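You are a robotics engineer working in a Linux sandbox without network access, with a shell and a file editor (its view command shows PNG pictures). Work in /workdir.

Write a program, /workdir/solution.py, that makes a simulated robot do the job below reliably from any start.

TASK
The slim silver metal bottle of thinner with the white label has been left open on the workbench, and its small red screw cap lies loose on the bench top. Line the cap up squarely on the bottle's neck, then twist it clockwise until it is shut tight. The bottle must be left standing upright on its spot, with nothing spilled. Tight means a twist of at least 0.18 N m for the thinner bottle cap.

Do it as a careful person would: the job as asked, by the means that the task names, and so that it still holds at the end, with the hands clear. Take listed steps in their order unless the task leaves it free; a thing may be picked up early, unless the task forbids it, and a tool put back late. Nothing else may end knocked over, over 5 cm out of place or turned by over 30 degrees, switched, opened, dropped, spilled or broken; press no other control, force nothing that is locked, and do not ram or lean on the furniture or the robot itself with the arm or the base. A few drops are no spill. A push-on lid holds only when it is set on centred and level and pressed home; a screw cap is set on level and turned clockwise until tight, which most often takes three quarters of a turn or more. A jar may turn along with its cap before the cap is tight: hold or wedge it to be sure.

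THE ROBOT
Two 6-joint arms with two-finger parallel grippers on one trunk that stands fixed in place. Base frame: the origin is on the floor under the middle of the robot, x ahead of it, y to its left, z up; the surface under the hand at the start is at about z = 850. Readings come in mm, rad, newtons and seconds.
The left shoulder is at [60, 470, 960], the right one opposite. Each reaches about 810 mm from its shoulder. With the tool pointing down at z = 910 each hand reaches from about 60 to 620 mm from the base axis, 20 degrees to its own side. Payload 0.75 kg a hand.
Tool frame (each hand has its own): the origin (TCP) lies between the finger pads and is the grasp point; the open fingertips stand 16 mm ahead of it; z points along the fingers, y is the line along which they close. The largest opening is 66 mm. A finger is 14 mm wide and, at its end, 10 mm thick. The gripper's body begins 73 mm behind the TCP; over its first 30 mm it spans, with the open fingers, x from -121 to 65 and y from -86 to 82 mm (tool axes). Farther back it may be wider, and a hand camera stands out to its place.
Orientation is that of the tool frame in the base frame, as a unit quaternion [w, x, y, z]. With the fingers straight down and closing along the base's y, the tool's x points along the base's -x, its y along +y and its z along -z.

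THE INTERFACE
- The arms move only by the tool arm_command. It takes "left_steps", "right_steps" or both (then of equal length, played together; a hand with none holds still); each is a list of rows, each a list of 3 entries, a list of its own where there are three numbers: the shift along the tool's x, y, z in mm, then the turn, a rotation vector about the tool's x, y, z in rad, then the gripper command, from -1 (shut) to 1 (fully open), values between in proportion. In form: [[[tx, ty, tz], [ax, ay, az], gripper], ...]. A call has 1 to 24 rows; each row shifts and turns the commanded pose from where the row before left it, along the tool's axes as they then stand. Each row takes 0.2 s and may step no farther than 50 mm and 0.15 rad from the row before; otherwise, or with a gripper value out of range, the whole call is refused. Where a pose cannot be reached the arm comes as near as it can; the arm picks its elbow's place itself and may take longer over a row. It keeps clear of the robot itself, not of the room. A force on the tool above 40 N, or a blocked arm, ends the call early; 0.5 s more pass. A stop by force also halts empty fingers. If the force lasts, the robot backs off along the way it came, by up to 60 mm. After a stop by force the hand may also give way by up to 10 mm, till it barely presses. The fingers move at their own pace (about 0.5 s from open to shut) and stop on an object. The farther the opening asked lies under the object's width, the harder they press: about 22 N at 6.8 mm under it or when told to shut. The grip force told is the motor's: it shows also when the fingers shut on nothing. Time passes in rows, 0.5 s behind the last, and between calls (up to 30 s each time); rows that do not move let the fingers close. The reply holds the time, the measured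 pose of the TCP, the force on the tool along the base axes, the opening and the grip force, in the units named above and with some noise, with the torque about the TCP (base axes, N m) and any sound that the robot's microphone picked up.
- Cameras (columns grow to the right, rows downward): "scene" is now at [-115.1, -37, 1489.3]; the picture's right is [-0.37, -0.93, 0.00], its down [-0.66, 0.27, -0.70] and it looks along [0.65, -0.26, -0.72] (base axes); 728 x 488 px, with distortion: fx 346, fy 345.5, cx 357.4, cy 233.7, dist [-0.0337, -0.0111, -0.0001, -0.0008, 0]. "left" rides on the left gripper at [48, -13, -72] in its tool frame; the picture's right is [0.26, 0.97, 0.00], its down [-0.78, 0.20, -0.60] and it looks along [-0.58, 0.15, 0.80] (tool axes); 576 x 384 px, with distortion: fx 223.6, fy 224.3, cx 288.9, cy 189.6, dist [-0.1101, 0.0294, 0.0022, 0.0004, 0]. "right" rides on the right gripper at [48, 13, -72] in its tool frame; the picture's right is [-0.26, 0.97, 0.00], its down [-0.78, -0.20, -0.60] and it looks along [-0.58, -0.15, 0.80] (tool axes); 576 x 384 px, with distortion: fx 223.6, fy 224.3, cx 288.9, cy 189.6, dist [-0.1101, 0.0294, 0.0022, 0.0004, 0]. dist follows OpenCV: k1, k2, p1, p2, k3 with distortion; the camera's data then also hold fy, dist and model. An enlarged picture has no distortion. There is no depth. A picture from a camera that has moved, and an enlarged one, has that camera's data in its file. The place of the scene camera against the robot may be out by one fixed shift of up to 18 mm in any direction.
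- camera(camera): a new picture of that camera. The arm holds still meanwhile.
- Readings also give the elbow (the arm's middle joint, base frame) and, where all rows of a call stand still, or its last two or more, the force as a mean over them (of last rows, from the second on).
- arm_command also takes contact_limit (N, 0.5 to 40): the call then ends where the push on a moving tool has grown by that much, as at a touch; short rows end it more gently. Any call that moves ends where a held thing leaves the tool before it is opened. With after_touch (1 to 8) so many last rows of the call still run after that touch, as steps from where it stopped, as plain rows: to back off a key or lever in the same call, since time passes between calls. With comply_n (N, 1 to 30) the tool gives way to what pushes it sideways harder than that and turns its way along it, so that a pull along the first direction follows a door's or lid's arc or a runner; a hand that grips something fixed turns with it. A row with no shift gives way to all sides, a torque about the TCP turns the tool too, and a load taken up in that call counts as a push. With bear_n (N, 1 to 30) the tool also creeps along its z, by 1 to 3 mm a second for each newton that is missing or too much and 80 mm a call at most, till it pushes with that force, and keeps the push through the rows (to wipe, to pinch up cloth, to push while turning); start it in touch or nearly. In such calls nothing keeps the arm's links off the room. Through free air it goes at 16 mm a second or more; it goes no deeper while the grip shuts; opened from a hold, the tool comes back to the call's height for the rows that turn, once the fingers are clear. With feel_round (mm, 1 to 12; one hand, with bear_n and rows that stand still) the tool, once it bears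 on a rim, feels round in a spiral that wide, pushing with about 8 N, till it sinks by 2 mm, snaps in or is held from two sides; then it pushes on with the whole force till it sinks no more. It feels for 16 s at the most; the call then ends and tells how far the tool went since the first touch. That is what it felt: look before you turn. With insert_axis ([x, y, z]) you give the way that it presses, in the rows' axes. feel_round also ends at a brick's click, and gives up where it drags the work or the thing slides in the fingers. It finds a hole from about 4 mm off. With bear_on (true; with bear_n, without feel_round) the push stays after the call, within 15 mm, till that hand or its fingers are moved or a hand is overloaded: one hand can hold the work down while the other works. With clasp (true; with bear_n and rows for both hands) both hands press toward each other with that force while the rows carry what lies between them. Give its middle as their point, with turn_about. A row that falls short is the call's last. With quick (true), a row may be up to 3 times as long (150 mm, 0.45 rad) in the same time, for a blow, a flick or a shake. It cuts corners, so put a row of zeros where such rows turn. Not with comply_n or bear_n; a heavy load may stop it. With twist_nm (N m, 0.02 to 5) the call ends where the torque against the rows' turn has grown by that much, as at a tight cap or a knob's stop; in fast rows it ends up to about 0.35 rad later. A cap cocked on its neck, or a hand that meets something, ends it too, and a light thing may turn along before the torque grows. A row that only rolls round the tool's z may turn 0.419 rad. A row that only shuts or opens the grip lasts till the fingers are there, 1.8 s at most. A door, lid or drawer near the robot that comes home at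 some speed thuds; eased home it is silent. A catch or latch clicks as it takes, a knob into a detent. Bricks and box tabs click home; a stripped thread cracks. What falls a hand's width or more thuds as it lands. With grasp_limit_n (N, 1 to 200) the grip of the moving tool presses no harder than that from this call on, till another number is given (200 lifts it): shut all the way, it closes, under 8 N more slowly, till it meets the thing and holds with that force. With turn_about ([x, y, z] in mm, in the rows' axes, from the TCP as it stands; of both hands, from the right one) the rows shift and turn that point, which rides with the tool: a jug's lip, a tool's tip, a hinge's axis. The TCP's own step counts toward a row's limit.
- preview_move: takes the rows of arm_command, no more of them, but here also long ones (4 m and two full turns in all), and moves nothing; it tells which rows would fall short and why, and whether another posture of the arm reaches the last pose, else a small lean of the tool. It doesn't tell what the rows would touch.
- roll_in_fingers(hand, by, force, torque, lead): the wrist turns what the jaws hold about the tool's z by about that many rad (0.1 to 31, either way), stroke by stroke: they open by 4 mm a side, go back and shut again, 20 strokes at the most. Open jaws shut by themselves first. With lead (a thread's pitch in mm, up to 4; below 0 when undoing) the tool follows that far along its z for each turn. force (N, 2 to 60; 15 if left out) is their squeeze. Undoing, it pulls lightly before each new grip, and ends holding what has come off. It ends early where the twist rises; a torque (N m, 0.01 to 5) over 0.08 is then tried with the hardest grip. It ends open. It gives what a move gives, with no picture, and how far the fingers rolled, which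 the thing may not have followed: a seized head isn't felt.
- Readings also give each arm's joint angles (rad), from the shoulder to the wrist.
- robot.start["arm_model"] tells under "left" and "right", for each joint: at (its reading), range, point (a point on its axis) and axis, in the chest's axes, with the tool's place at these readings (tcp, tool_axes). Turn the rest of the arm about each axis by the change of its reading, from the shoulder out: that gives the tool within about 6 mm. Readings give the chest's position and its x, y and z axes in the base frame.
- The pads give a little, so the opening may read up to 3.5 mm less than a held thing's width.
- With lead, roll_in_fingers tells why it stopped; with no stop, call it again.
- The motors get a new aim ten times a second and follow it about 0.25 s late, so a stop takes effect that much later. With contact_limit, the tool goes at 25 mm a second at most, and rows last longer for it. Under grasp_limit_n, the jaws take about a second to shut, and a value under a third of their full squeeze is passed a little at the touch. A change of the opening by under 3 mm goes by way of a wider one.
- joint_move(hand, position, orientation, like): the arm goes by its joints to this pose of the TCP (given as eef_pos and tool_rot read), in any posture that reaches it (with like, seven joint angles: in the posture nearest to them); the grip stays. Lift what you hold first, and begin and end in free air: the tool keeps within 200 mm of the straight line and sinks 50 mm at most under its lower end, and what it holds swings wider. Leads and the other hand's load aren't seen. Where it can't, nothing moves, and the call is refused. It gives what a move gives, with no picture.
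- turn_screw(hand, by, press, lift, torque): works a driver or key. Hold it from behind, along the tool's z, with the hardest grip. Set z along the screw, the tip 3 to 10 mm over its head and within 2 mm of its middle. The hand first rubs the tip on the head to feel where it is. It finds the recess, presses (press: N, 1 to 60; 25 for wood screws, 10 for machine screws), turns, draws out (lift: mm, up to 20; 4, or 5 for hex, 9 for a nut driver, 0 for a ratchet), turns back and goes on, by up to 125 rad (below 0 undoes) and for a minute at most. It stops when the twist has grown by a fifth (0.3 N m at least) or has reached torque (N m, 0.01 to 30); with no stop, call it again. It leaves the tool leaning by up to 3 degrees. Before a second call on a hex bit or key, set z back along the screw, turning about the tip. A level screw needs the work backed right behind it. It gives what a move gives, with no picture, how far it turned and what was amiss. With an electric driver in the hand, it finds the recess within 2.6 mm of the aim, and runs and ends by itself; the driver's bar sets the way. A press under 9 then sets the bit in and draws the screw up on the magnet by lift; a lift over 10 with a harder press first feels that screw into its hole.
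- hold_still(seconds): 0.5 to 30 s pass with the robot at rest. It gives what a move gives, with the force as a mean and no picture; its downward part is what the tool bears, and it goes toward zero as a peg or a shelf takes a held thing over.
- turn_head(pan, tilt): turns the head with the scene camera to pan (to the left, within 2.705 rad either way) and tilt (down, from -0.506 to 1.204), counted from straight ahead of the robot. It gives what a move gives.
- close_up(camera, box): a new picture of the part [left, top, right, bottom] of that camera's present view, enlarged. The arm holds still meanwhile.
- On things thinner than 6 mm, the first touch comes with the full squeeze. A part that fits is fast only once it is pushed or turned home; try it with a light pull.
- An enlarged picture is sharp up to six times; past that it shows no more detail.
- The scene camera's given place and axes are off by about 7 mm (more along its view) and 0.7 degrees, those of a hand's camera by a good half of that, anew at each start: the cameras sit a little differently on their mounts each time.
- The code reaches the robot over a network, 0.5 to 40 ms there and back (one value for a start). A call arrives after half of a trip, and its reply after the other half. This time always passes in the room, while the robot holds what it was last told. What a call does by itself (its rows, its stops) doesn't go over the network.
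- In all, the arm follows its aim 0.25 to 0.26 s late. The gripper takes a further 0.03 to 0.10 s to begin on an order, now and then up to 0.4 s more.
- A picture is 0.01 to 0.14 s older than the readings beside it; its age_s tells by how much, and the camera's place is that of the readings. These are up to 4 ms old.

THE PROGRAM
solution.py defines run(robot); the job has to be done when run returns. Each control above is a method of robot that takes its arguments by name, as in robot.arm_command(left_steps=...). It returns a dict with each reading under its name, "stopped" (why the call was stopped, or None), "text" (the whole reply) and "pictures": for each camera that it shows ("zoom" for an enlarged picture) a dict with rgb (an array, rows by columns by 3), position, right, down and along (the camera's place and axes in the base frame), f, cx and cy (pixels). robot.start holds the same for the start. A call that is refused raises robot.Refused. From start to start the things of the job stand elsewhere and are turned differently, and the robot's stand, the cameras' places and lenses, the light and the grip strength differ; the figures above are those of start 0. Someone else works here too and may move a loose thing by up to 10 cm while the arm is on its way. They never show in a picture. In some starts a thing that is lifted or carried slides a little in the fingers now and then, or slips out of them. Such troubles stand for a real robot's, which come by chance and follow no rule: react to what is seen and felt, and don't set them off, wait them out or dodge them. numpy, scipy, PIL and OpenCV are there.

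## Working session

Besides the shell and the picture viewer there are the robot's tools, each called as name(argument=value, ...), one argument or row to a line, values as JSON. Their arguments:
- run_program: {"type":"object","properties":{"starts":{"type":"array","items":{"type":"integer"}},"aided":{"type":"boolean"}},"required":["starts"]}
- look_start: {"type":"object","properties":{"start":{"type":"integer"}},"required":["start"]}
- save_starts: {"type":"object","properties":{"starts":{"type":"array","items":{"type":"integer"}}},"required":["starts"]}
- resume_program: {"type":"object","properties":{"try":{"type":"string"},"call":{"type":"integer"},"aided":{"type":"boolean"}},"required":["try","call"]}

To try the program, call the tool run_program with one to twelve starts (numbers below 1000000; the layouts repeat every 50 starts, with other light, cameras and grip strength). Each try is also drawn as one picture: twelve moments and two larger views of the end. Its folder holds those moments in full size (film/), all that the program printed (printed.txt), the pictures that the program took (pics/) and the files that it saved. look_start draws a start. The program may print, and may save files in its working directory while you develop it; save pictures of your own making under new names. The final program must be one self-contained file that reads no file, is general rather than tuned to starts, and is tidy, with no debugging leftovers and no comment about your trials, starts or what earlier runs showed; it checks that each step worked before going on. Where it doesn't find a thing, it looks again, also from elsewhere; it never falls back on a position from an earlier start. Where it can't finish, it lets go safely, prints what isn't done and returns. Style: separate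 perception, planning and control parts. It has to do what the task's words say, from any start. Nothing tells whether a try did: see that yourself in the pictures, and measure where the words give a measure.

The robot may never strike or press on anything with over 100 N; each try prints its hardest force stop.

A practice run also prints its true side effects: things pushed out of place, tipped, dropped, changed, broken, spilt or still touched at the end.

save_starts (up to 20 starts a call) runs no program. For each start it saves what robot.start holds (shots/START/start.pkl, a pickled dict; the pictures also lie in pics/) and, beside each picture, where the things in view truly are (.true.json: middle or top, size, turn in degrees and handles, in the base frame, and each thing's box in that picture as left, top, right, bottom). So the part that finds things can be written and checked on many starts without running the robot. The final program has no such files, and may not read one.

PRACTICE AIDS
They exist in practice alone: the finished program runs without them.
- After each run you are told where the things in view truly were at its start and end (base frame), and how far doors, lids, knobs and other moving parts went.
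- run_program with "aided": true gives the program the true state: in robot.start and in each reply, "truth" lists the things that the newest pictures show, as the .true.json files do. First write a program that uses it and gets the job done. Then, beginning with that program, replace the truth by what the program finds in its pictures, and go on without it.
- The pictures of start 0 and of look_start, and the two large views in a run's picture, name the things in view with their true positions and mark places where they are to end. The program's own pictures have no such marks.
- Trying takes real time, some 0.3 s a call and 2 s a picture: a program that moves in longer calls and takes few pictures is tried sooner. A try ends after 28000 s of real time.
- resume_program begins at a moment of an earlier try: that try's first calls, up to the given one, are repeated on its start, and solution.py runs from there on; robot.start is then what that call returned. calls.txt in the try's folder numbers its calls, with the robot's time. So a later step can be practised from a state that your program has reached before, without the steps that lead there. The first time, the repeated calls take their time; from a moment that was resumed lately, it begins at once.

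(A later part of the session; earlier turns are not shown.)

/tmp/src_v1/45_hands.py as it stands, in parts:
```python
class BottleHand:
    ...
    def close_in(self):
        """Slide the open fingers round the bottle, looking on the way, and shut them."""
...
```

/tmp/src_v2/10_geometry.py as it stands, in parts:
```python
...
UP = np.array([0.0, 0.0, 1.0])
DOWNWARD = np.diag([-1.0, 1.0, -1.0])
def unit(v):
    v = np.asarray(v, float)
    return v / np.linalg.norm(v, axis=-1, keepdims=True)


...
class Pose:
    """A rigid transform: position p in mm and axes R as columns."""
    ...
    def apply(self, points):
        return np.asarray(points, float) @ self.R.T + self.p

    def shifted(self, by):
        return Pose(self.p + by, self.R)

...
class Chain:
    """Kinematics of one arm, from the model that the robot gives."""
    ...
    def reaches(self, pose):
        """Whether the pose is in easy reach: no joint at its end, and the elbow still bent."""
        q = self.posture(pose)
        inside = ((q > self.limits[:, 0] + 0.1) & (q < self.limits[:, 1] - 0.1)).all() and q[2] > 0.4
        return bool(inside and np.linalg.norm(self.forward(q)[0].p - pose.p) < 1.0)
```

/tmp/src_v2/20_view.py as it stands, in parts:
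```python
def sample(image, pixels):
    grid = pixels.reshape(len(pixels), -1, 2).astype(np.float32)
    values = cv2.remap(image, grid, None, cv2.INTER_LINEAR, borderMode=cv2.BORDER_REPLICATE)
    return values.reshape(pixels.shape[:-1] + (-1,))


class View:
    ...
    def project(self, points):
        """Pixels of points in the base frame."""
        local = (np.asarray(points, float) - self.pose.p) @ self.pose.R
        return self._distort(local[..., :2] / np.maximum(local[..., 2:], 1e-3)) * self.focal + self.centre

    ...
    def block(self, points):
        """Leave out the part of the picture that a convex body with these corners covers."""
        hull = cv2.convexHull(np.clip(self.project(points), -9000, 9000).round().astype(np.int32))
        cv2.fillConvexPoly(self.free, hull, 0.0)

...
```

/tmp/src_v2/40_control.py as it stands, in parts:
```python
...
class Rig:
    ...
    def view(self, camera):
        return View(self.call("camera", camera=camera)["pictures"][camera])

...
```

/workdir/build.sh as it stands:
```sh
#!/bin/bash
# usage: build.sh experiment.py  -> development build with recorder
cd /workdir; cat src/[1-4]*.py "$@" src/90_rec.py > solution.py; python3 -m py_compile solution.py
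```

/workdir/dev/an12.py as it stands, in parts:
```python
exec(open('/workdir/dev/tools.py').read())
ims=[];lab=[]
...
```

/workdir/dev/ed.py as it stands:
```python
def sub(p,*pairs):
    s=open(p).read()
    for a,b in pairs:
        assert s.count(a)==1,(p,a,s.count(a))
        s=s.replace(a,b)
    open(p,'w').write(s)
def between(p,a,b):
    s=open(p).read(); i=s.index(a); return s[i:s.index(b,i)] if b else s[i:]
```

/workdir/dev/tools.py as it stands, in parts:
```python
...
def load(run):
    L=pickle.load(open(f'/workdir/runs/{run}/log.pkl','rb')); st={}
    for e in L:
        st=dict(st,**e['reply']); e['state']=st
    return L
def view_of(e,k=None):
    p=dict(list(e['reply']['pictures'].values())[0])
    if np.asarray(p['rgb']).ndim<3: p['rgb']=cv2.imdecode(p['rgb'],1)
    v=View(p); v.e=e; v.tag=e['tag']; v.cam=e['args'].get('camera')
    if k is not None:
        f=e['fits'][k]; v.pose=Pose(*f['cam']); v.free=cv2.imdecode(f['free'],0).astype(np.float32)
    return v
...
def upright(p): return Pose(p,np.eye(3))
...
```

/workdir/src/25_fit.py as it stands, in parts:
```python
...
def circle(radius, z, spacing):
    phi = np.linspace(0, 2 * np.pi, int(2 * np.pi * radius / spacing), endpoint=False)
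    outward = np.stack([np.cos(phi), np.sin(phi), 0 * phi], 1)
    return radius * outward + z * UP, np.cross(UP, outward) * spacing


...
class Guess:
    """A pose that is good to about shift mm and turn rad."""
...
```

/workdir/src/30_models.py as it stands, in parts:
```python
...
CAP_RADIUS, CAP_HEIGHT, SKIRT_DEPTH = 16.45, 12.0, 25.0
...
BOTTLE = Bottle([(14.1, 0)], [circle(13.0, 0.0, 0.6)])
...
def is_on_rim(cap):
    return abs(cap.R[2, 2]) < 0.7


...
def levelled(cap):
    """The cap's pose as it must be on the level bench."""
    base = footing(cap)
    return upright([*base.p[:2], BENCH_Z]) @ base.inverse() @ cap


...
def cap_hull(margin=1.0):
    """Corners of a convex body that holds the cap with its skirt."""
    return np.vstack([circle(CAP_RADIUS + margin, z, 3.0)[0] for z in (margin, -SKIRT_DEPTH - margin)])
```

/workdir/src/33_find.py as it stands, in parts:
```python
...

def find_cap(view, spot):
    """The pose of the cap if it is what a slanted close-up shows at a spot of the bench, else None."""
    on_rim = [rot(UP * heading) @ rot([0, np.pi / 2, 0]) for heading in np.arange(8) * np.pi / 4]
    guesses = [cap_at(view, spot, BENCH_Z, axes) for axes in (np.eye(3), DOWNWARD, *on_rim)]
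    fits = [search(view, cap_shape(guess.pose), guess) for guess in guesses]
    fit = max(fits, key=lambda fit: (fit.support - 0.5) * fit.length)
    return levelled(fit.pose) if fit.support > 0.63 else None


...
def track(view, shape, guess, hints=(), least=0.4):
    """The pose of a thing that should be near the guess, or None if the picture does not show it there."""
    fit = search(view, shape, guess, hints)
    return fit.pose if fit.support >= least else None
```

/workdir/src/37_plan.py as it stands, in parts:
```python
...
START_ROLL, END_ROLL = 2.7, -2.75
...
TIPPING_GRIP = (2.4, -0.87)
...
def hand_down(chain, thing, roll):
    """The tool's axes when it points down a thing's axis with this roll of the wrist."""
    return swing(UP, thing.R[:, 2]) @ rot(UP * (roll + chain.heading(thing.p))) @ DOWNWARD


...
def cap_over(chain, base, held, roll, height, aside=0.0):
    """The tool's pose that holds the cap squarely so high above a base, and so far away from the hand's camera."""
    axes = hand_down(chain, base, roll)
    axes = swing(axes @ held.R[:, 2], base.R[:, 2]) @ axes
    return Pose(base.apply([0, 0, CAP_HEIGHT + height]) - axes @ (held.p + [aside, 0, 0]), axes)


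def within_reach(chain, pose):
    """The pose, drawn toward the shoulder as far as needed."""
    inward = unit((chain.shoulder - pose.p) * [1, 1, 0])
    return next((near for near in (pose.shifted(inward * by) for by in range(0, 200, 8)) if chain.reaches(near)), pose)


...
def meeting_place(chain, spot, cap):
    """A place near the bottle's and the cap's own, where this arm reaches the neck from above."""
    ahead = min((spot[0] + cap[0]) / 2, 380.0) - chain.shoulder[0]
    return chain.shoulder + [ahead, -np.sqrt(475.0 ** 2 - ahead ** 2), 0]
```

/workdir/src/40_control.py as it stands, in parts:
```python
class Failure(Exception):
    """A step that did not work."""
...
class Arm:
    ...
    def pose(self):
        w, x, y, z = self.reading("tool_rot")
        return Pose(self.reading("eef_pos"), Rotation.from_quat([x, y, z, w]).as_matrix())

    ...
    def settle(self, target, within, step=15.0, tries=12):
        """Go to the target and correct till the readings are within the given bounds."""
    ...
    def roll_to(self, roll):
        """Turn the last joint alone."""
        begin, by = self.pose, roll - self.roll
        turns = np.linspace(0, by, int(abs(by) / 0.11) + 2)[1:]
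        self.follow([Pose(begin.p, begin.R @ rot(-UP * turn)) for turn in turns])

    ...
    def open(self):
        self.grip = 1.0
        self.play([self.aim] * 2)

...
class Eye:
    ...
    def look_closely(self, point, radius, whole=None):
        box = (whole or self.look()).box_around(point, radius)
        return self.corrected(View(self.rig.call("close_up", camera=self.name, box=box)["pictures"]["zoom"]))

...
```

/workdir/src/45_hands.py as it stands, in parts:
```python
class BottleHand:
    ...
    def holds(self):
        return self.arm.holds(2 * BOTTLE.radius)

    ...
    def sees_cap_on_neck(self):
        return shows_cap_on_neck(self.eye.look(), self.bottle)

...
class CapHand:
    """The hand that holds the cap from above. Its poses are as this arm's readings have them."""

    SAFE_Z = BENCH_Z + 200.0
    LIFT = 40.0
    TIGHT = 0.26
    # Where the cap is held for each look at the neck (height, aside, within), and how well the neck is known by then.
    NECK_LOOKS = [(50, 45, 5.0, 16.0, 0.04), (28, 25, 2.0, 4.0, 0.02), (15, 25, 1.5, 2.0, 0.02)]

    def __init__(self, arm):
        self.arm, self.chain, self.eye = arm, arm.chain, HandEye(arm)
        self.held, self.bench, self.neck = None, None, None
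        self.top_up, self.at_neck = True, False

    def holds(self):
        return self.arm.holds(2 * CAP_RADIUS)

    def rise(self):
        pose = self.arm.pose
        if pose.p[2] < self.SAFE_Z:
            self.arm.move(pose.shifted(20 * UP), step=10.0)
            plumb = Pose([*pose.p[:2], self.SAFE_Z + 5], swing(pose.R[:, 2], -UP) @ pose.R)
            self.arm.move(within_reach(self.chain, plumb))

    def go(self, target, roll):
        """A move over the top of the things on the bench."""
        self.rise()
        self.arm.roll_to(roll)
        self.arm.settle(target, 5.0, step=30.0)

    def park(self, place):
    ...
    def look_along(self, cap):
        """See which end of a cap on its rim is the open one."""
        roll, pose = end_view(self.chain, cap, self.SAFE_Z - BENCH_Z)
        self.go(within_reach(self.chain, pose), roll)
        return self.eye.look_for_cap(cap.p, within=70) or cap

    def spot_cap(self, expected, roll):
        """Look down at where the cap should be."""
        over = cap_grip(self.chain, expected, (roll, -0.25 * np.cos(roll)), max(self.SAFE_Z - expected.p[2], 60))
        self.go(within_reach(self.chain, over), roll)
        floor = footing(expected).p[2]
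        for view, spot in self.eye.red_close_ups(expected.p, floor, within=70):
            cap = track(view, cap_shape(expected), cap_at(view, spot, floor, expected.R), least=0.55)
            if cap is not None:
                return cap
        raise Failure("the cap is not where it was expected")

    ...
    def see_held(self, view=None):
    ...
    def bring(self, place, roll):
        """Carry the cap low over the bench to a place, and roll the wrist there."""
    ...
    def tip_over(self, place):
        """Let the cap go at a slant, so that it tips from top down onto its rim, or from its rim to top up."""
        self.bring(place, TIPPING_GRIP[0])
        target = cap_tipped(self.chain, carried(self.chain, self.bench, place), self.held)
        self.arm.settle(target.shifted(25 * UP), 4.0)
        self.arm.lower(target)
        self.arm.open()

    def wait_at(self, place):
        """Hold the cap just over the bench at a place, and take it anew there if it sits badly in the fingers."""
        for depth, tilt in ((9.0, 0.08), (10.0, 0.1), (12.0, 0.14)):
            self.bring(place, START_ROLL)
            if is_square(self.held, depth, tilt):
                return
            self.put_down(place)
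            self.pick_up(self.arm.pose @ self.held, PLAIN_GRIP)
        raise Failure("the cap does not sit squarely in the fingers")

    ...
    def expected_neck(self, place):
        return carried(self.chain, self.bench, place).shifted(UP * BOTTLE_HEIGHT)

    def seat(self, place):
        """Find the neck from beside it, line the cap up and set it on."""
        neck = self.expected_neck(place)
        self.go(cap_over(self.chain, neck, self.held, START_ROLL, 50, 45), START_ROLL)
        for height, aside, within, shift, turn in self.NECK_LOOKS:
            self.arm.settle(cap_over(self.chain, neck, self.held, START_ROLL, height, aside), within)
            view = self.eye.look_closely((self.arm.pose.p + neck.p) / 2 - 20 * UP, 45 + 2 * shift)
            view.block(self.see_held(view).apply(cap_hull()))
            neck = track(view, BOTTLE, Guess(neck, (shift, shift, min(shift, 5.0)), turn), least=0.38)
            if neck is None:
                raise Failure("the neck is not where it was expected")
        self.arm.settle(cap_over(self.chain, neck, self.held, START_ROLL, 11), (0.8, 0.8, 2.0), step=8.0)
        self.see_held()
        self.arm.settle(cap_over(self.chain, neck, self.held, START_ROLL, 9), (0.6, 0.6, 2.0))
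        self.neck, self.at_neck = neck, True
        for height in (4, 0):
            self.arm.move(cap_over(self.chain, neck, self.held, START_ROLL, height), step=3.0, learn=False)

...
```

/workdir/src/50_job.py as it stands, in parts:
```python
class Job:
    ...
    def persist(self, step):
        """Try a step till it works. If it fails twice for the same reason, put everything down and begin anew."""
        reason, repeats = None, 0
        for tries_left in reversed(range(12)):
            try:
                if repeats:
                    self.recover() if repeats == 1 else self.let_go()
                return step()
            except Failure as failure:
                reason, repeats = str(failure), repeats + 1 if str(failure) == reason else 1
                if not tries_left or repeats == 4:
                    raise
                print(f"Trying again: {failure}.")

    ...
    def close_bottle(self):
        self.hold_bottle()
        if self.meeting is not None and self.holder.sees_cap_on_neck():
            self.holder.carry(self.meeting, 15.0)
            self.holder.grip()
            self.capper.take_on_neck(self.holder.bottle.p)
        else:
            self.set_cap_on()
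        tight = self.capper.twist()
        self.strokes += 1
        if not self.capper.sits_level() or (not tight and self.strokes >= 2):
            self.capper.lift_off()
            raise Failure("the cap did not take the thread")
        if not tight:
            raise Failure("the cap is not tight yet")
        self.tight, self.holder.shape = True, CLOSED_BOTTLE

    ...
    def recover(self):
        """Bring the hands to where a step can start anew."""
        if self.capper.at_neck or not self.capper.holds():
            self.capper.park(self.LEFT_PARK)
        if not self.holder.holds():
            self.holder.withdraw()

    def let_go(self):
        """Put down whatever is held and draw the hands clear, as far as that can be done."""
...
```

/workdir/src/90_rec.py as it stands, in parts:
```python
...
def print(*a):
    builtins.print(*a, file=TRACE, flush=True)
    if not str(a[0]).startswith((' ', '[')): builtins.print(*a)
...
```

View /workdir/view/a.jpg

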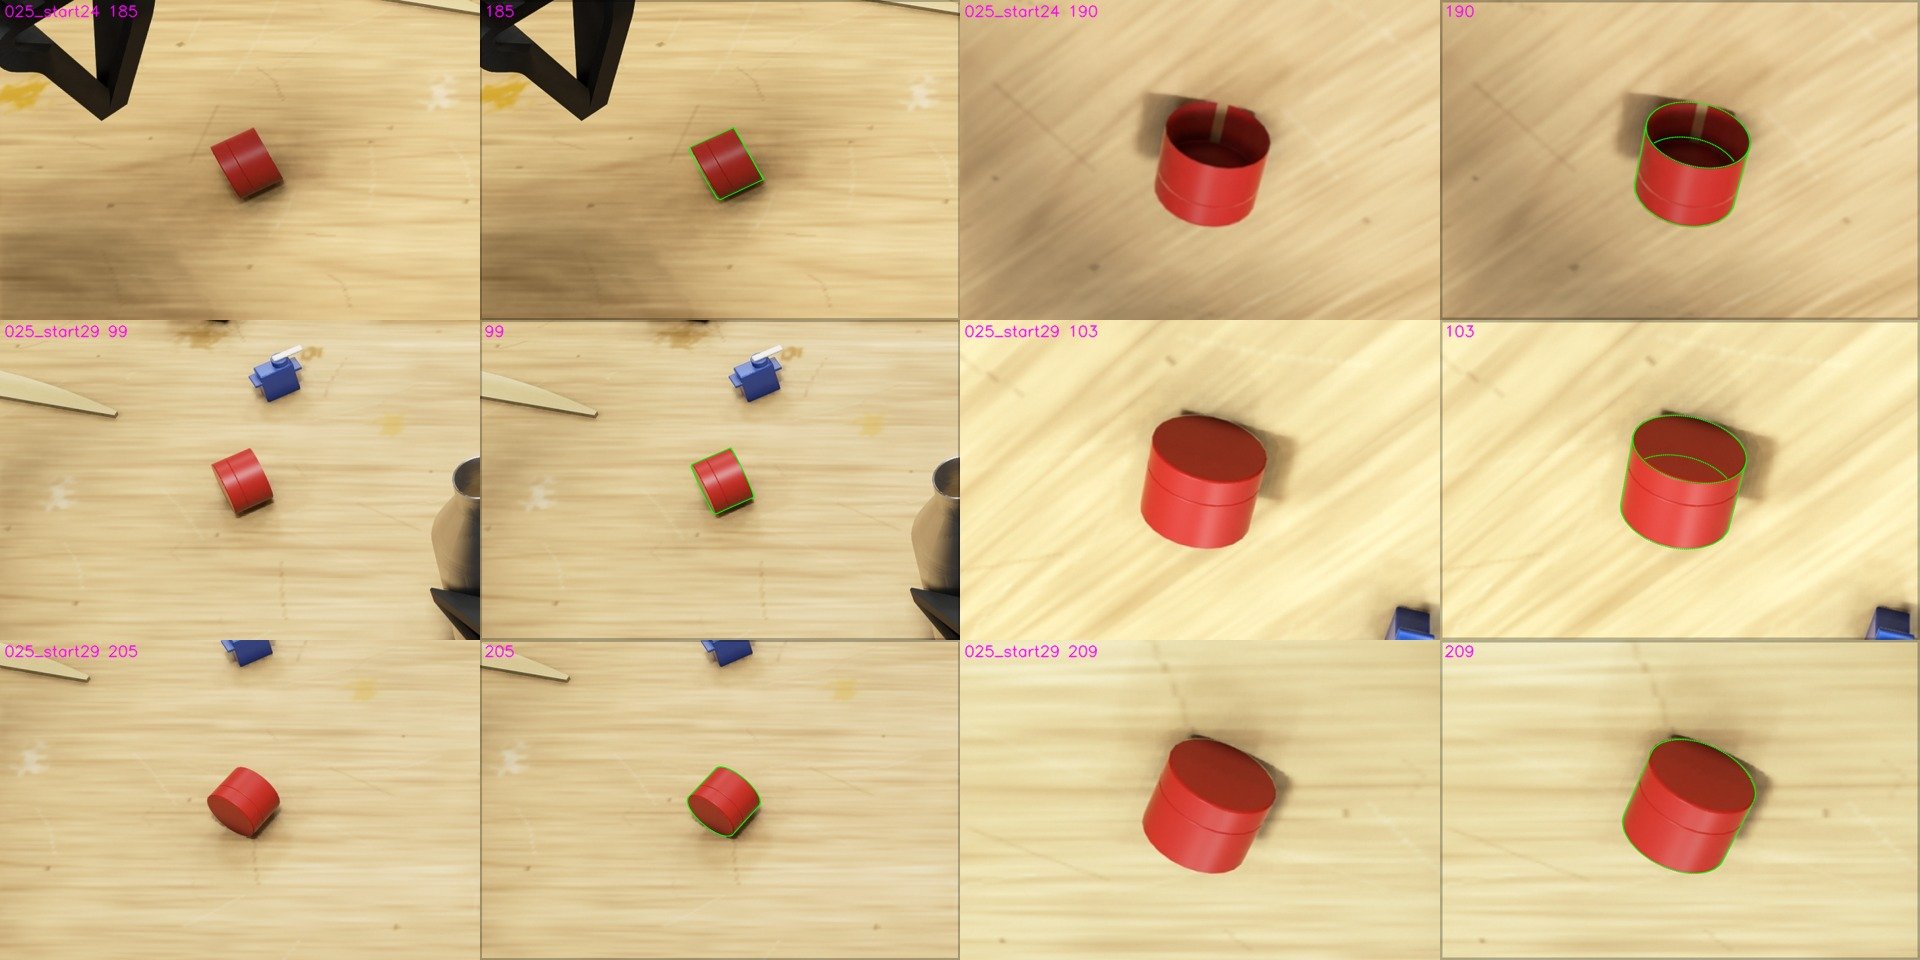

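```bash
cd /workdir && cat > /tmp/v29.py <<'E'
exec(open('/workdir/dev/tools.py').read())
for run,cs in (('025_start24',(185,190)),('025_start29',(99,103,134,138,205,209)),('024_start26',(140,431)),('025_start32',(219,))):
  L=load(run)
  for c in cs:
    e=L[c]; view=view_of(e,0); f=e['fits'][0]; cap=Pose(*f['pose'])
    flipped = cap @ Pose([0, 0, -SKIRT_DEPTH], DOWNWARD)
    facing, averted = sorted((cap, flipped), key=lambda pose: -pose.R[:, 2] @ (view.pose.p - pose.p))
    face = view.project(facing.apply(np.vstack([circle(r, 0, 2.0)[0] for r in (4, 8, 12)])))
    t=sample(view.tones, face)
    print(run,c,'facing is fit:',facing is cap,'cos %.2f'%(facing.R[:,2]@unit(view.pose.p-facing.p)),t.std(0),np.subtract(*np.percentile(t[:,0],[85,15])).round(3),t.mean(0))
E
python3 /tmp/v29.py; sed -n 60,200p runs/025_start32/trace.txt | cut -c1-200
```

```text
025_start24 185 facing is fit: False cos 0.00 [0.08 0.12 0.14] 0.185 [5.24 4.81 4.58]
025_start24 190 facing is fit: False cos 0.60 [0.2  0.23 0.17] 0.402 [4.68 4.01 3.9 ]
025_start29 99 facing is fit: True cos 0.04 [0.09 0.11 0.12] 0.218 [5.32 5.06 4.74]
025_start29 103 facing is fit: False cos 0.56 [0.04 0.02 0.02] 0.051 [5.17 4.44 4.2 ]
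025_start29 134 facing is fit: True cos 0.08 [0.09 0.1  0.1 ] 0.191 [5.29 4.98 4.65]
025_start29 138 facing is fit: False cos 0.55 [0.03 0.02 0.02] 0.043 [5.17 4.44 4.21]
025_start29 205 facing is fit: True cos 0.34 [0.08 0.07 0.05] 0.137 [5.18 4.52 4.27]
025_start29 209 facing is fit: True cos 0.53 [0.06 0.04 0.03] 0.093 [5.18 4.42 4.19]
024_start26 140 facing is fit: False cos 0.00 [0.02 0.03 0.03] 0.052 [5.27 5.11 4.82]
024_start26 431 facing is fit: False cos 0.45 [0.22 0.21 0.2 ] 0.508 [4.84 4.2  4.02]
025_start32 219 facing is fit: False cos 0.16 [0.12 0.14 0.18] 0.298 [4.9  4.24 4.08]
     [90] truth thinner bottle [330.0, 111.0, 936.0] tilt 1 yaw -111.0
     [91] BOTTLE sup 0.53 merit 337 p [360.6 100.1 998. ] tilt [ 6.2 -0.1] d [-0.3 -0.3 -0.3]
[92 t=105] close_bottle/carry/set_down
     [92] truth thinner bottle [329.0, 112.0, 923.0] tilt 1 yaw -111.0
     [94] truth thinner bottle [330.0, 112.0, 920.0] tilt 1 yaw -112.0
     lower 4 calls, rests [1.4 0.4 1.7]
     [97] BOTTLE sup 0.55 merit 285 p [363.  100.5 981.8] tilt [ 6.8 -0.6] d [ 3.  -1.2  1.1]
     [99] BOTTLE sup 0.56 merit 320 p [363.7 100.  981.5] tilt [ 6.9 -0.7] d [ 0.7 -0.5 -0.3]
     shut right 58.5 32.9
     [102] BOTTLE sup 0.54 merit 312 p [363.8  99.9 982. ] tilt [ 6.9 -0.7] d [ 0.1 -0.2  0.5]
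[103 t=116] close_bottle/wait_at
[103 t=116] close_bottle/wait_at/bring
     [103] truth thinner bottle cap [357.0, 291.0, 895.0] tilt 1 yaw -58.0
     [105] CAP sup 0.93 merit 275 p [357.8 290.4 901.2] tilt [-0.3 -0.2] d [-0.1 -0.9 -0.3]
     held [-0.4  0.3  4.5] [-0.4  0.1]
[106 t=118] close_bottle/seat
     [106] truth thinner bottle cap [357.0, 291.0, 914.0] tilt 1 yaw -58.0
     [107] truth thinner bottle cap [359.0, 294.0, 1043.0] tilt 1 yaw -58.0
     [109] truth thinner bottle cap [352.0, 145.0, 1045.0] tilt 1 yaw -79.0
     [111] CAP sup 0.95 merit 146 p [ 353.2  143.3 1051.5] tilt [-0.6 -1. ] d [ 0.4 -0.1 -0.1]
     held [-0.2 -0.1  4.7] [-0.5  0. ]
     [111] BOTTLE sup 0.56 merit 193 p [333.6 110.9 989.7] tilt [-0.8 -0.6] d [-30.2  11.   -0.1]
     [112] truth thinner bottle cap [326.0, 136.0, 1025.0] tilt 1 yaw -81.0
     [114] CAP sup 0.93 merit 202 p [ 327.   134.9 1031.2] tilt [-1.1 -0.8] d [-0.4  0.3  0.3]
     held [-0.6  0.2  4.3] [-0.6  0.1]
     [114] BOTTLE sup 0.64 merit 373 p [333.1 110.6 990.6] tilt [-0.5 -0.8] d [-0.5 -0.3  0.9]
     [115] truth thinner bottle cap [327.0, 134.0, 1013.0] tilt 1 yaw -82.0
     [116] truth thinner bottle cap [325.0, 135.0, 1010.0] tilt 1 yaw -82.0
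     [119] CAP sup 0.92 merit 204 p [ 326.7  134.4 1018. ] tilt [-0.6 -1. ] d [0.1 0.3 0. ]
     held [-0.8  0.1  4.3] [-0.4 -0. ]
     [119] BOTTLE sup 0.70 merit 433 p [332.5 111.  990.6] tilt [-0.6 -1. ] d [-0.6  0.4  0. ]
     [120] truth thinner bottle cap [332.0, 113.0, 1008.0] tilt 1 yaw -82.0
     [121] truth thinner bottle cap [331.0, 113.0, 1000.0] tilt 0 yaw -82.0
Trying again: INJECTED DROP 9.
[123 t=137] recover
[123 t=137] close_bottle
[123 t=137] close_bottle/hold_bottle
[124 t=137] close_bottle/carry
[124 t=137] close_bottle/take_on_neck
[124 t=137] close_bottle/take_on_neck/spot_cap
     [124] truth thinner bottle [330.0, 114.0, 926.0] tilt 1 yaw -112.0
     [124] truth thinner bottle cap [331.0, 114.0, 1017.0] tilt 1 yaw -81.0
     [125] truth thinner bottle cap [332.0, 113.0, 1038.0] tilt 2 yaw -81.0
     [127] truth thinner bottle cap [363.0, 105.0, 1050.0] tilt 14 yaw -79.0
     [129] CAP sup 0.25 merit -15 p [ 361.1  118.3 1017. ] tilt [-1.7 -0.1] d [ 5.2  5.1 15.1]
Trying again: the cap is not where it was expected.
[130 t=141] recover
[130 t=141] recover/park
     [130] truth thinner bottle cap [363.0, 105.0, 1047.0] tilt 14 yaw -79.0
     [131] note: heard: thud
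     [131] truth thinner bottle cap [667.0, 161.0, 869.0] tilt 108 yaw 146.0
     [132] truth thinner bottle cap [776.0, 165.0, 867.0] tilt 90 yaw -179.0
     [134] truth thinner bottle [330.0, 113.0, 923.0] tilt 1 yaw -113.0
[135 t=152] close_bottle
[135 t=152] close_bottle/hold_bottle
[136 t=152] close_bottle/fetch_cap
     [138] find cap at [316.1  86.3 859. ]: False p [311.7  92.5 875. ] axis [-0.95, -0.31, 0.0] | up, down, rim, other rim: 0.09/-123 0.14/-213 0.24/-91 0.19/-134
     [139] find cap at [705.1 389.9 859. ]: False p [682.6 379.5 865.5] axis [-0.99, -0.15, -0.0] | up, down, rim, other rim: 0.27/-50 0.22/-114 0.34/-42 0.28/-54
     [140] find cap at [799.6 306.  859. ]: False p [797.2 303.6 850.2] axis [0.01, 0.0, 1.0] | up, down, rim, other rim: 0.28/-44 0.20/-108 0.26/-58 0.21/-70
     [143] find cap at [702.8 381.8 859. ]: False p [681.8 374.3 864.1] axis [-0.99, -0.15, -0.0] | up, down, rim, other rim: 0.28/-53 0.19/-146 0.36/-42 0.15/-99
     [144] find cap at [796.6 299.3 859. ]: False p [793.8 302.1 851.6] axis [0.03, -0.0, 1.0] | up, down, rim, other rim: 0.28/-48 0.21/-121 0.26/-66 0.24/-72
     [147] find cap at [704.6 395.4 859. ]: False p [699.4 373.8 869.6] axis [0.14, -0.99, 0.01] | up, down, rim, other rim: 0.27/-45 0.21/-108 0.38/-29 0.33/-52
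     [148] find cap at [798.4 310.4 859. ]: False p [796.2 305.6 849.4] axis [0.02, -0.01, 1.0] | up, down, rim, other rim: 0.28/-40 0.21/-101 0.27/-51 0.15/-80
     [149] find cap at [ 462.5 1067.5  859. ]: False p [ 469.8 1071.3  863.1] axis [-0.0, 0.03, 1.0] | up, down, rim, other rim: 0.25/-51 0.18/-117 0.27/-71 0.22/-71
     [152] find cap at [695.8 397.1 859. ]: False p [699.9 372.5 865. ] axis [0.19, -0.98, -0.03] | up, down, rim, other rim: 0.29/-40 0.23/-100 0.36/-33 0.34/-39
     [153] find cap at [791.  312.9 859. ]: False p [789.6 309.  850.9] axis [0.03, -0.0, 1.0] | up, down, rim, other rim: 0.30/-38 0.23/-97 0.26/-54 0.17/-76
     [154] find cap at [ 448.7 1079.1  859. ]: False p [ 435.1 1060.3  863.4] axis [-1.0, 0.01, -0.0] | up, down, rim, other rim: 0.32/-32 0.24/-85 0.40/-22 0.29/-45
[155 t=193] close_bottle/fetch_cap/survey_cap/carry
     [155] truth thinner bottle [331.0, 112.0, 933.0] tilt 2 yaw -113.0
     [156] BOTTLE sup 0.52 merit 269 p [364.6 102.4 995.1] tilt [7.9 0.8] d [1.1 1.6 0.1]
     [157] truth thinner bottle [337.0, 54.0, 938.0] tilt 2 yaw -116.0
     [158] BOTTLE sup 0.56 merit 276 p [370.1  43.2 999.6] tilt [7.9 0.2] d [1.1 1.6 0.1]
     [159] truth thinner bottle [344.0, -5.0, 942.0] tilt 1 yaw -119.0
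     [160] BOTTLE sup 0.64 merit 310 p [ 375.3  -17.3 1003.6] tilt [ 7.4 -0.5] d [0.7 1.6 0.5]
     [161] truth thinner bottle [347.0, -62.0, 942.0] tilt 1 yaw -123.0
     [162] BOTTLE sup 0.60 merit 366 p [ 378.2  -75.9 1002.4] tilt [ 7.5 -1.2] d [1.3 1.6 0.1]
     [163] truth thinner bottle [357.0, -119.0, 944.0] tilt 1 yaw -129.0
     [164] BOTTLE sup 0.69 merit 340 p [ 386.6 -134.9 1005.1] tilt [ 7.4 -2. ] d [1.2 1.4 0.4]
[165 t=219] close_bottle/fetch_cap/survey_cap/carry/set_down
     [165] truth thinner bottle [357.0, -120.0, 929.0] tilt 1 yaw -129.0
     [166] truth thinner bottle [357.0, -120.0, 923.0] tilt 1 yaw -129.0
     [168] truth thinner bottle [357.0, -120.0, 920.0] tilt 1 yaw -129.0
     lower 5 calls, rests [ 2.1 -1.  -0.8]
     [171] BOTTLE sup 0.64 merit 370 p [ 385.6 -136.   981.2] tilt [ 5.6 -1.8] d [ 0.8  1.  -0.8]
     [174] BOTTLE sup 0.62 merit 369 p [ 385.  -135.8  981.1] tilt [ 5.7 -1.8] d [-0.7  0.1 -0.1]
     shut right 58.5 33.0
     [177] BOTTLE sup 0.64 merit 379 p [ 385.4 -136.1  981.1] tilt [ 5.8 -1.8] d [ 0.4 -0.3  0. ]
     [180] find cap at [703.4 389.6 859. ]: False p [697.7 369.4 869.6] axis [0.01, -1.0, 0.04] | up, down, rim, other rim: 0.27/-48 0.20/-119 0.34/-43 0.30/-63
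     [183] find cap at [700.7 382.2 859. ]: False p [679.9 373.5 865.6] axis [-0.99, -0.15, -0.0] | up, down, rim, other rim: 0.27/-55 0.18/-144 0.36/-41 0.22/-81
     [184] find cap at [798.9 300.2 859. ]: False p [796.4 299.3 849.6] axis [0.03, -0.01, 1.0] | up, down, rim, other rim: 0.31/-42 0.21/-123 0.26/-66 0.16/-92
     [187] find cap at [701.6 395.4 859. ]: False p [697.8 373.  870.6] axis [0.13, -0.99, 0.0] | up, down, rim, other rim: 0.27/-46 0.23/-101 0.38/-28 0.33/-50
     [188] find cap at [798.  311.5 859. ]: False p [796.4 307.  849.8] axis [0.02, 0.0, 1.0] | up, down, rim, other rim: 0.27/-42 0.21/-100 0.28/-49 0.15/-79
     [189] find cap at [ 462.9 1066.7  859. ]: False p [ 476.4 1066.2  862.4] axis [-0.01, 0.01, 1.0] | up, down, rim, other rim: 0.26/-49 0.19/-113 0.26/-63 0.25/-64
     [192] find cap at [699.5 397.8 859. ]: False p [701.7 373.6 863.8] axis [0.19, -0.98, -0.02] | up, down, rim, other rim: 0.30/-40 0.24/-96 0.38/-28 0.34/-40
     [193] find cap at [792.5 312.3 859. ]: False p [790.8 308.7 850.2] axis [0.01, 0.01, 1.0] | up, down, rim, other rim: 0.26/-46 0.21/-105 0.27/-53 0.16/-81
     [194] find cap at [ 448.9 1080.2  859. ]: False p [ 437.7 1055.7  865.9] axis [-1.0, -0.05, 0.02] | up, down, rim, other rim: 0.31/-34 0.20/-102 0.40/-23 0.33/-50
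[195 t=270] close_bottle/fetch_cap/survey_cap/park
     [199] find cap at [678.5 412.6 859. ]: False p [654.3 420.6 873.2] axis [-0.92, 0.38, 0.01] | up, down, rim, other rim: 0.18/-63 0.13/-137 0.39/-26 0.26/-57
     [200] find cap at [793.4 311.1 859. ]: False p [770.6 292.  858.6] axis [-0.85, -0.53, 0.0] | up, down, rim, other rim: 0.23/-51 0.23/-98 0.33/-41 0.25/-74
     [202] find cap at [662.4 422.8 859. ]: False p [660.7 400.1 872.4] axis [0.12, -0.99, 0.01] | up, down, rim, other rim: 0.41/-23 0.28/-101 0.56/9 0.54/7
[203 t=286] close_bottle/fetch_cap/survey_cap/park
     [207] find cap at [694.8 395.5 859. ]: False p [685.  376.5 864.8] axis [0.08, -1.0, 0.02] | up, down, rim, other rim: 0.29/-41 0.22/-102 0.37/-30 0.36/-42
     [209] find cap at [ 773.1 -231.2  859. ]: False p [ 771.7 -248.3  868.1] axis [0.01, -0.0, 1.0] | up, down, rim, other rim: 0.35/-27 0.17/-100 0.31/-45 0.19/-72
[210 t=300] close_bottle/fetch_cap/survey_cap/park
     [214] find cap at [699.5 397.9 859. ]: False p [701.9 373.7 863.6] axis [0.19, -0.98, -0.02] | up, down, rim, other rim: 0.30/-40 0.24/-97 0.37/-29 0.33/-42
     [215] find cap at [ 448.8 1080.3  859. ]: False p [ 436.8 1068.6  858.6] axis [-0.99, 0.12, -0.03] | up, down, rim, other rim: 0.31/-35 0.17/-110 0.39/-24 0.33/-51
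     [217] find cap at [641.2 417.2 859. ]: False p [642.8 423.6 870.2] axis [-0.15, 0.99, 0.0] | up, down, rim, other rim: 0.27/-70 0.24/-159 0.59/15 0.52/5
     [218] find cap at [ 348.1 -149.7  859. ]: False p [ 342.6 -135.4  855. ] axis [-1.0, 0.05, -0.01] | up, down, rim, other rim: 0.24/-92 0.19/-252 0.39/-75 0.31/-139
     [219] find cap at [791.5 170.6 859. ]: True p [785.2 161.9 864. ] axis [0.0, -1.0, -0.01] | up, down, rim, other rim: 0.29/-56 0.24/-131 0.76/104 0.76/83
[220 t=312] close_bottle/fetch_cap/survey_cap/look_along
     settle left 12 calls, miss [  36.9 -179.3   83.7] within 5.0
Trying again: the left arm does not settle.
[233 t=368] recover
[233 t=368] recover/park
[238 t=377] close_bottle
[238 t=377] close_bottle/hold_bottle
[239 t=377] close_bottle/fetch_cap
     [241] find cap at [702. 390. 859.]: False p [680.8 378.6 866.8] axis [-0.99, -0.14, -0.01] | up, down, rim, other rim: 0.28/-46 0.21/-116 0.35/-41 0.28/-55
     [242] find cap at [799.2 305.4 859. ]: False p [797.1 303.5 850. ] axis [0.03, 0.0, 1.0] | up, down, rim, other rim: 0.29/-41 0.22/-106 0.25/-59 0.16/-83
     [245] find cap at [703.5 381.6 859. ]: False p [681.2 374.2 864.5] axis [-0.99, -0.15, -0.0] | up, down, rim, other rim: 0.28/-54 0.19/-140 0.36/-42 0.23/-77
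     [246] find cap at [797.2 299.  859. ]: False p [795.1 298.7 850.7] axis [0.03, -0.0, 1.0] | up, down, rim, other rim: 0.29/-46 0.21/-121 0.26/-65 0.22/-76
     [249] find cap at [704.9 396.6 859. ]: False p [699.5 374.2 869.4] axis [0.1, -0.99, 0.02] | up, down, rim, other rim: 0.28/-44 0.22/-103 0.36/-32 0.32/-53
     [250] find cap at [798.9 311.7 859. ]: False p [796.5 307.6 849.9] axis [0.01, 0.0, 1.0] | up, down, rim, other rim: 0.26/-44 0.21/-102 0.28/-49 0.22/-80
     [251] find cap at [ 461.9 1068.8  859. ]: False p [ 475.6 1069.9  864.2] axis [-0.0, 0.01, 1.0] | up, down, rim, other rim: 0.30/-41 0.18/-117 0.24/-65 0.26/-75
     [254] find cap at [695.5 396.8 859. ]: False p [692.3 375.8 869.8] axis [0.1, -0.99, 0.02] | up, down, rim, other rim: 0.29/-40 0.20/-112 0.35/-35 0.35/-45
     [255] find cap at [790.8 312.7 859. ]: False p [789.1 308.9 851.4] axis [0.02, -0.01, 1.0] | up, down, rim, other rim: 0.28/-42 0.23/-98 0.27/-54 0.18/-74
     [256] find cap at [ 449.6 1080.5  859. ]: False p [ 434.7 1061.8  862.6] axis [-1.0, 0.04, -0.02] | up, down, rim, other rim: 0.34/-28 0.25/-83 0.42/-19 0.34/-47
[257 t=417] close_bottle/fetch_cap/survey_cap/park
     [261] find cap at [682.2 408.8 859. ]: False p [660.8 417.3 863.8] axis [-0.89, 0.46, -0.02] | up, down, rim, other rim: 0.21/-57 0.15/-132 0.42/-18 0.25/-57
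     [262] find cap at [793.3 308.8 859. ]: False p [781.2 288.3 872.4] axis [-0.25, -0.97, -0.02] | up, down, rim, other rim: 0.22/-54 0.20/-109 0.28/-53 0.21/-65
     [264] find cap at [659.8 426.6 859. ]: False p [646.5 411.9 870.8] axis [-0.99, -0.16, -0.01] | up, down, rim, other rim: 0.44/-13 0.31/-79 0.49/-1 0.35/-52
[265 t=435] close_bottle/fetch_cap/survey_cap/park
     [269] find cap at [693.2 395.7 859. ]: False p [684.5 376.2 865.4] axis [0.11, -0.99, 0.01] | up, down, rim, other rim: 0.29/-42 0.23/-101 0.34/-38 0.28/-51
     [271] find cap at [ 770.9 -231.7  859. ]: False p [ 770.9 -247.7  868.3] axis [0.02, -0.01, 1.0] | up, down, rim, other rim: 0.36/-25 0.19/-94 0.32/-42 0.20/-68
[272 t=451] close_bottle/fetch_cap/survey_cap/park
     [276] find cap at [695.5 396.9 859. ]: False p [699.6 372.7 865.2] axis [0.19, -0.98, -0.02] | up, down, rim, other rim: 0.30/-40 0.21/-109 0.37/-30 0.35/-37
     [277] find cap at [792.4 300.1 859. ]: False p [785.5 284.8 871.3] axis [0.09, -1.0, -0.01] | up, down, rim, other rim: 0.25/-47 0.20/-111 0.32/-41 0.28/-52
     [278] find cap at [ 449.6 1080.7  859. ]: False p [ 435.3 1061.5  862.8] axis [-1.0, 0.03, -0.01] | up, down, rim, other rim: 0.31/-34 0.16/-112 0.40/-22 0.33/-48
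     [280] find cap at [639.3 419.3 859. ]: False p [638.2 424.  867.2] axis [-0.15, 0.99, -0.0] | up, down, rim, other rim: 0.30/-50 0.28/-113 0.51/1 0.50/1
     [281] find cap at [763.6 301.6 859. ]: False p [744.3 318.7 854.2] axis [0.05, 0.99, 0.12] | up, down, rim, other rim: 0.44/-9 0.30/-57 0.59/25 0.62/20
     [282] find cap at [ 348.  -148.7  859. ]: False p [ 346.7 -124.5  869.6] axis [-0.19, 0.98, 0.01] | up, down, rim, other rim: 0.22/-114 0.20/-182 0.34/-53 0.25/-112
```

```bash
cd /workdir && cp -r src /tmp/src_v3 && cat > /tmp/e1.py <<'E'
exec(open('/workdir/dev/ed.py').read())
sub('src/33_find.py',
('''def find_cap(view, spot):''','''def right_way_round(view, cap):
    """A cap on its rim with its ends told apart: its top is evenly lit, and its hollow end is not."""
    ends = cap, cap @ Pose([0, 0, -SKIRT_DEPTH], DOWNWARD)
    averted, facing = sorted(ends, key=lambda end: end.R[:, 2] @ (view.pose.p - end.p))
    face = view.project(facing.apply(np.vstack([circle(radius, 0, 2.0)[0] for radius in (4, 8, 12)])))
    return facing if sample(view.tones, face).std(0).mean() < 0.11 else averted


def find_cap(view, spot):'''),
('''    return levelled(fit.pose) if fit.support > 0.63 else None
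''','''    if fit.support <= 0.63:
        return None
    return levelled(right_way_round(view, fit.pose) if is_on_rim(fit.pose) else fit.pose)
'''))
p='src/45_hands.py'
sub(p,
('''    NECK_LOOKS = [(50, 45, 5.0, 16.0, 0.04), (28, 25, 2.0, 4.0, 0.02), (15, 25, 1.5, 2.0, 0.02)]
''','''    NECK_LOOKS = [(50, 35, 5.0, 16.0, 0.04), (28, 25, 2.0, 4.0, 0.02), (15, 25, 1.5, 2.0, 0.02)]
    # By how much the other arm's idea of the neck's place may be out, along the tool's x and y.
    NECK_MISSES = [(0, 0), (30, 0), (-30, 0), (0, 35), (0, -35), (35, 35), (35, -35), (-35, 35), (-35, -35), (60, 0)]
'''),
('''        """A move over the top of the things on the bench."""
        self.rise()
''','''        """A move over the top of the things on the bench, to the target or as near as is in easy reach."""
        target = within_reach(self.chain, target)
        if not self.chain.reaches(target):
            raise Failure("the place is out of the left arm's reach")
        self.rise()
'''),
("self.go(within_reach(self.chain, pose), roll)","self.go(pose, roll)"),
("self.go(within_reach(self.chain, over), roll)","self.go(over, roll)"),
('''            self.arm.roll_to(roll)
        self.see_held()
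''','''            self.arm.roll_to(roll)
'''),
('''        self.bring(place, TIPPING_GRIP[0])
''','''        self.bring(place, TIPPING_GRIP[0])
        self.see_held()
'''),
('''            self.bring(place, START_ROLL)
            if is_square''','''            self.bring(place, START_ROLL)
            self.see_held()
            if is_square'''),
(between(p,'    def seat(self','        self.arm.settle(cap_over(self.chain, neck, self.held, START_ROLL, 11)'),
'''    def close_in(self, neck):
        """Come down beside the neck, looking on the way. Returns its pose, or None if it does not show there."""
        self.go(cap_over(self.chain, neck, self.held, START_ROLL, *self.NECK_LOOKS[0][:2]), START_ROLL)
        for height, aside, within, shift, turn in self.NECK_LOOKS:
            beside = cap_over(self.chain, neck, self.held, START_ROLL, height, aside)
            self.arm.settle(within_reach(self.chain, beside), within)
            view = self.eye.look_closely((self.arm.pose.p + neck.p) / 2 - 20 * UP, 45 + 2 * shift)
            view.block(self.see_held(view).apply(cap_hull()))
            neck = track(view, BOTTLE, Guess(neck, (shift, shift, min(shift, 5.0)), turn), least=0.38)
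            if neck is None:
                break
        return neck

    def find_neck(self, place):
        expected = self.expected_neck(place)
        axes = hand_down(self.chain, expected, START_ROLL)
        for miss in self.NECK_MISSES:
            neck = self.close_in(expected.shifted(axes[:, :2] @ miss))
            if neck is not None:
                return neck
        raise Failure("the neck is not where it was expected")

    def seat(self, place):
        """Line the cap up with the neck and set it on."""
        neck = self.find_neck(place)
'''))
sub('src/50_job.py',
("if self.meeting is not None and self.holder.sees_cap_on_neck():","if self.meeting is not None and not self.capper.holds() and self.holder.sees_cap_on_neck():"),
('''                if repeats:
                    self.recover() if repeats == 1 else self.let_go()
''','''                if repeats == 1:
                    self.recover()
                elif repeats > 1:
                    self.let_go()
'''))
E
python3 /tmp/e1.py && cat > /tmp/r.py <<'E'
exec(open('/workdir/dev/tools.py').read())
L=load('025_start31'); ch=Chain(L[0]['reply'],'left')
held=Pose([0,0,4.5],DOWNWARD)
for ax in (290,330,380):
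  m=meeting_place(ch,[ax,0],[ax,0]); neck=upright([*m[:2],990]); axes=hand_down(ch,neck,START_ROLL)
  print(m,axes[:,0],[ (ms,round(float(np.linalg.norm(within_reach(ch,P).p-P.p)))) for ms in CapHand.NECK_MISSES for P in [cap_over(ch,neck.shifted(axes[:,:2]@ms),held,START_ROLL,50,35)]])
  for h in (50,9): print(h,[r for r in range(450,650,5) if ch.reaches(cap_over(ch,upright([*(ch.shoulder+unit(m-ch.shoulder)*r)[:2],990]),held,START_ROLL,h))][-1])
for p in ([260.0, 330.0, 1120.0],[290.0, 230.0, 1100.0], [200.0, 130.0, 1120.0], [430.0, 250.0, 1100.0],[380.0, 560.0, 1120.0], [300.0, 760.0, 1120.0]):
  print(p,ch.reaches(Pose(p,hand_down(ch,upright(p),0))))
E
python3 /tmp/r.py
```

```text
[290.    54.34 960.  ] [ 0.06 -1.    0.  ] [((0, 0), 0), ((30, 0), 0), ((-30, 0), 0), ((0, 35), 0), ((0, -35), 0), ((35, 35), 0), ((35, -35), 0), ((-35, 35), 0), ((-35, -35), 0), ((60, 0), 0)]
50 525
9 545
[330.    79.13 960.  ] [ 0.16 -0.99  0.  ] [((0, 0), 0), ((30, 0), 0), ((-30, 0), 0), ((0, 35), 0), ((0, -35), 0), ((35, 35), 0), ((35, -35), 0), ((-35, 35), 0), ((-35, -35), 0), ((60, 0), 0)]
50 525
9 545
[380.   118.87 960.  ] [ 0.29 -0.96  0.  ] [((0, 0), 0), ((30, 0), 0), ((-30, 0), 0), ((0, 35), 0), ((0, -35), 0), ((35, 35), 0), ((35, -35), 0), ((-35, 35), 0), ((-35, -35), 0), ((60, 0), 0)]
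50 525
9 545
[260.0, 330.0, 1120.0] True
[290.0, 230.0, 1100.0] True
[200.0, 130.0, 1120.0] True
[430.0, 250.0, 1100.0] True
[380.0, 560.0, 1120.0] True
[300.0, 760.0, 1120.0] True
```

```bash
cd /workdir && ./build.sh src/50_job.py
```

```text
(no output)
```

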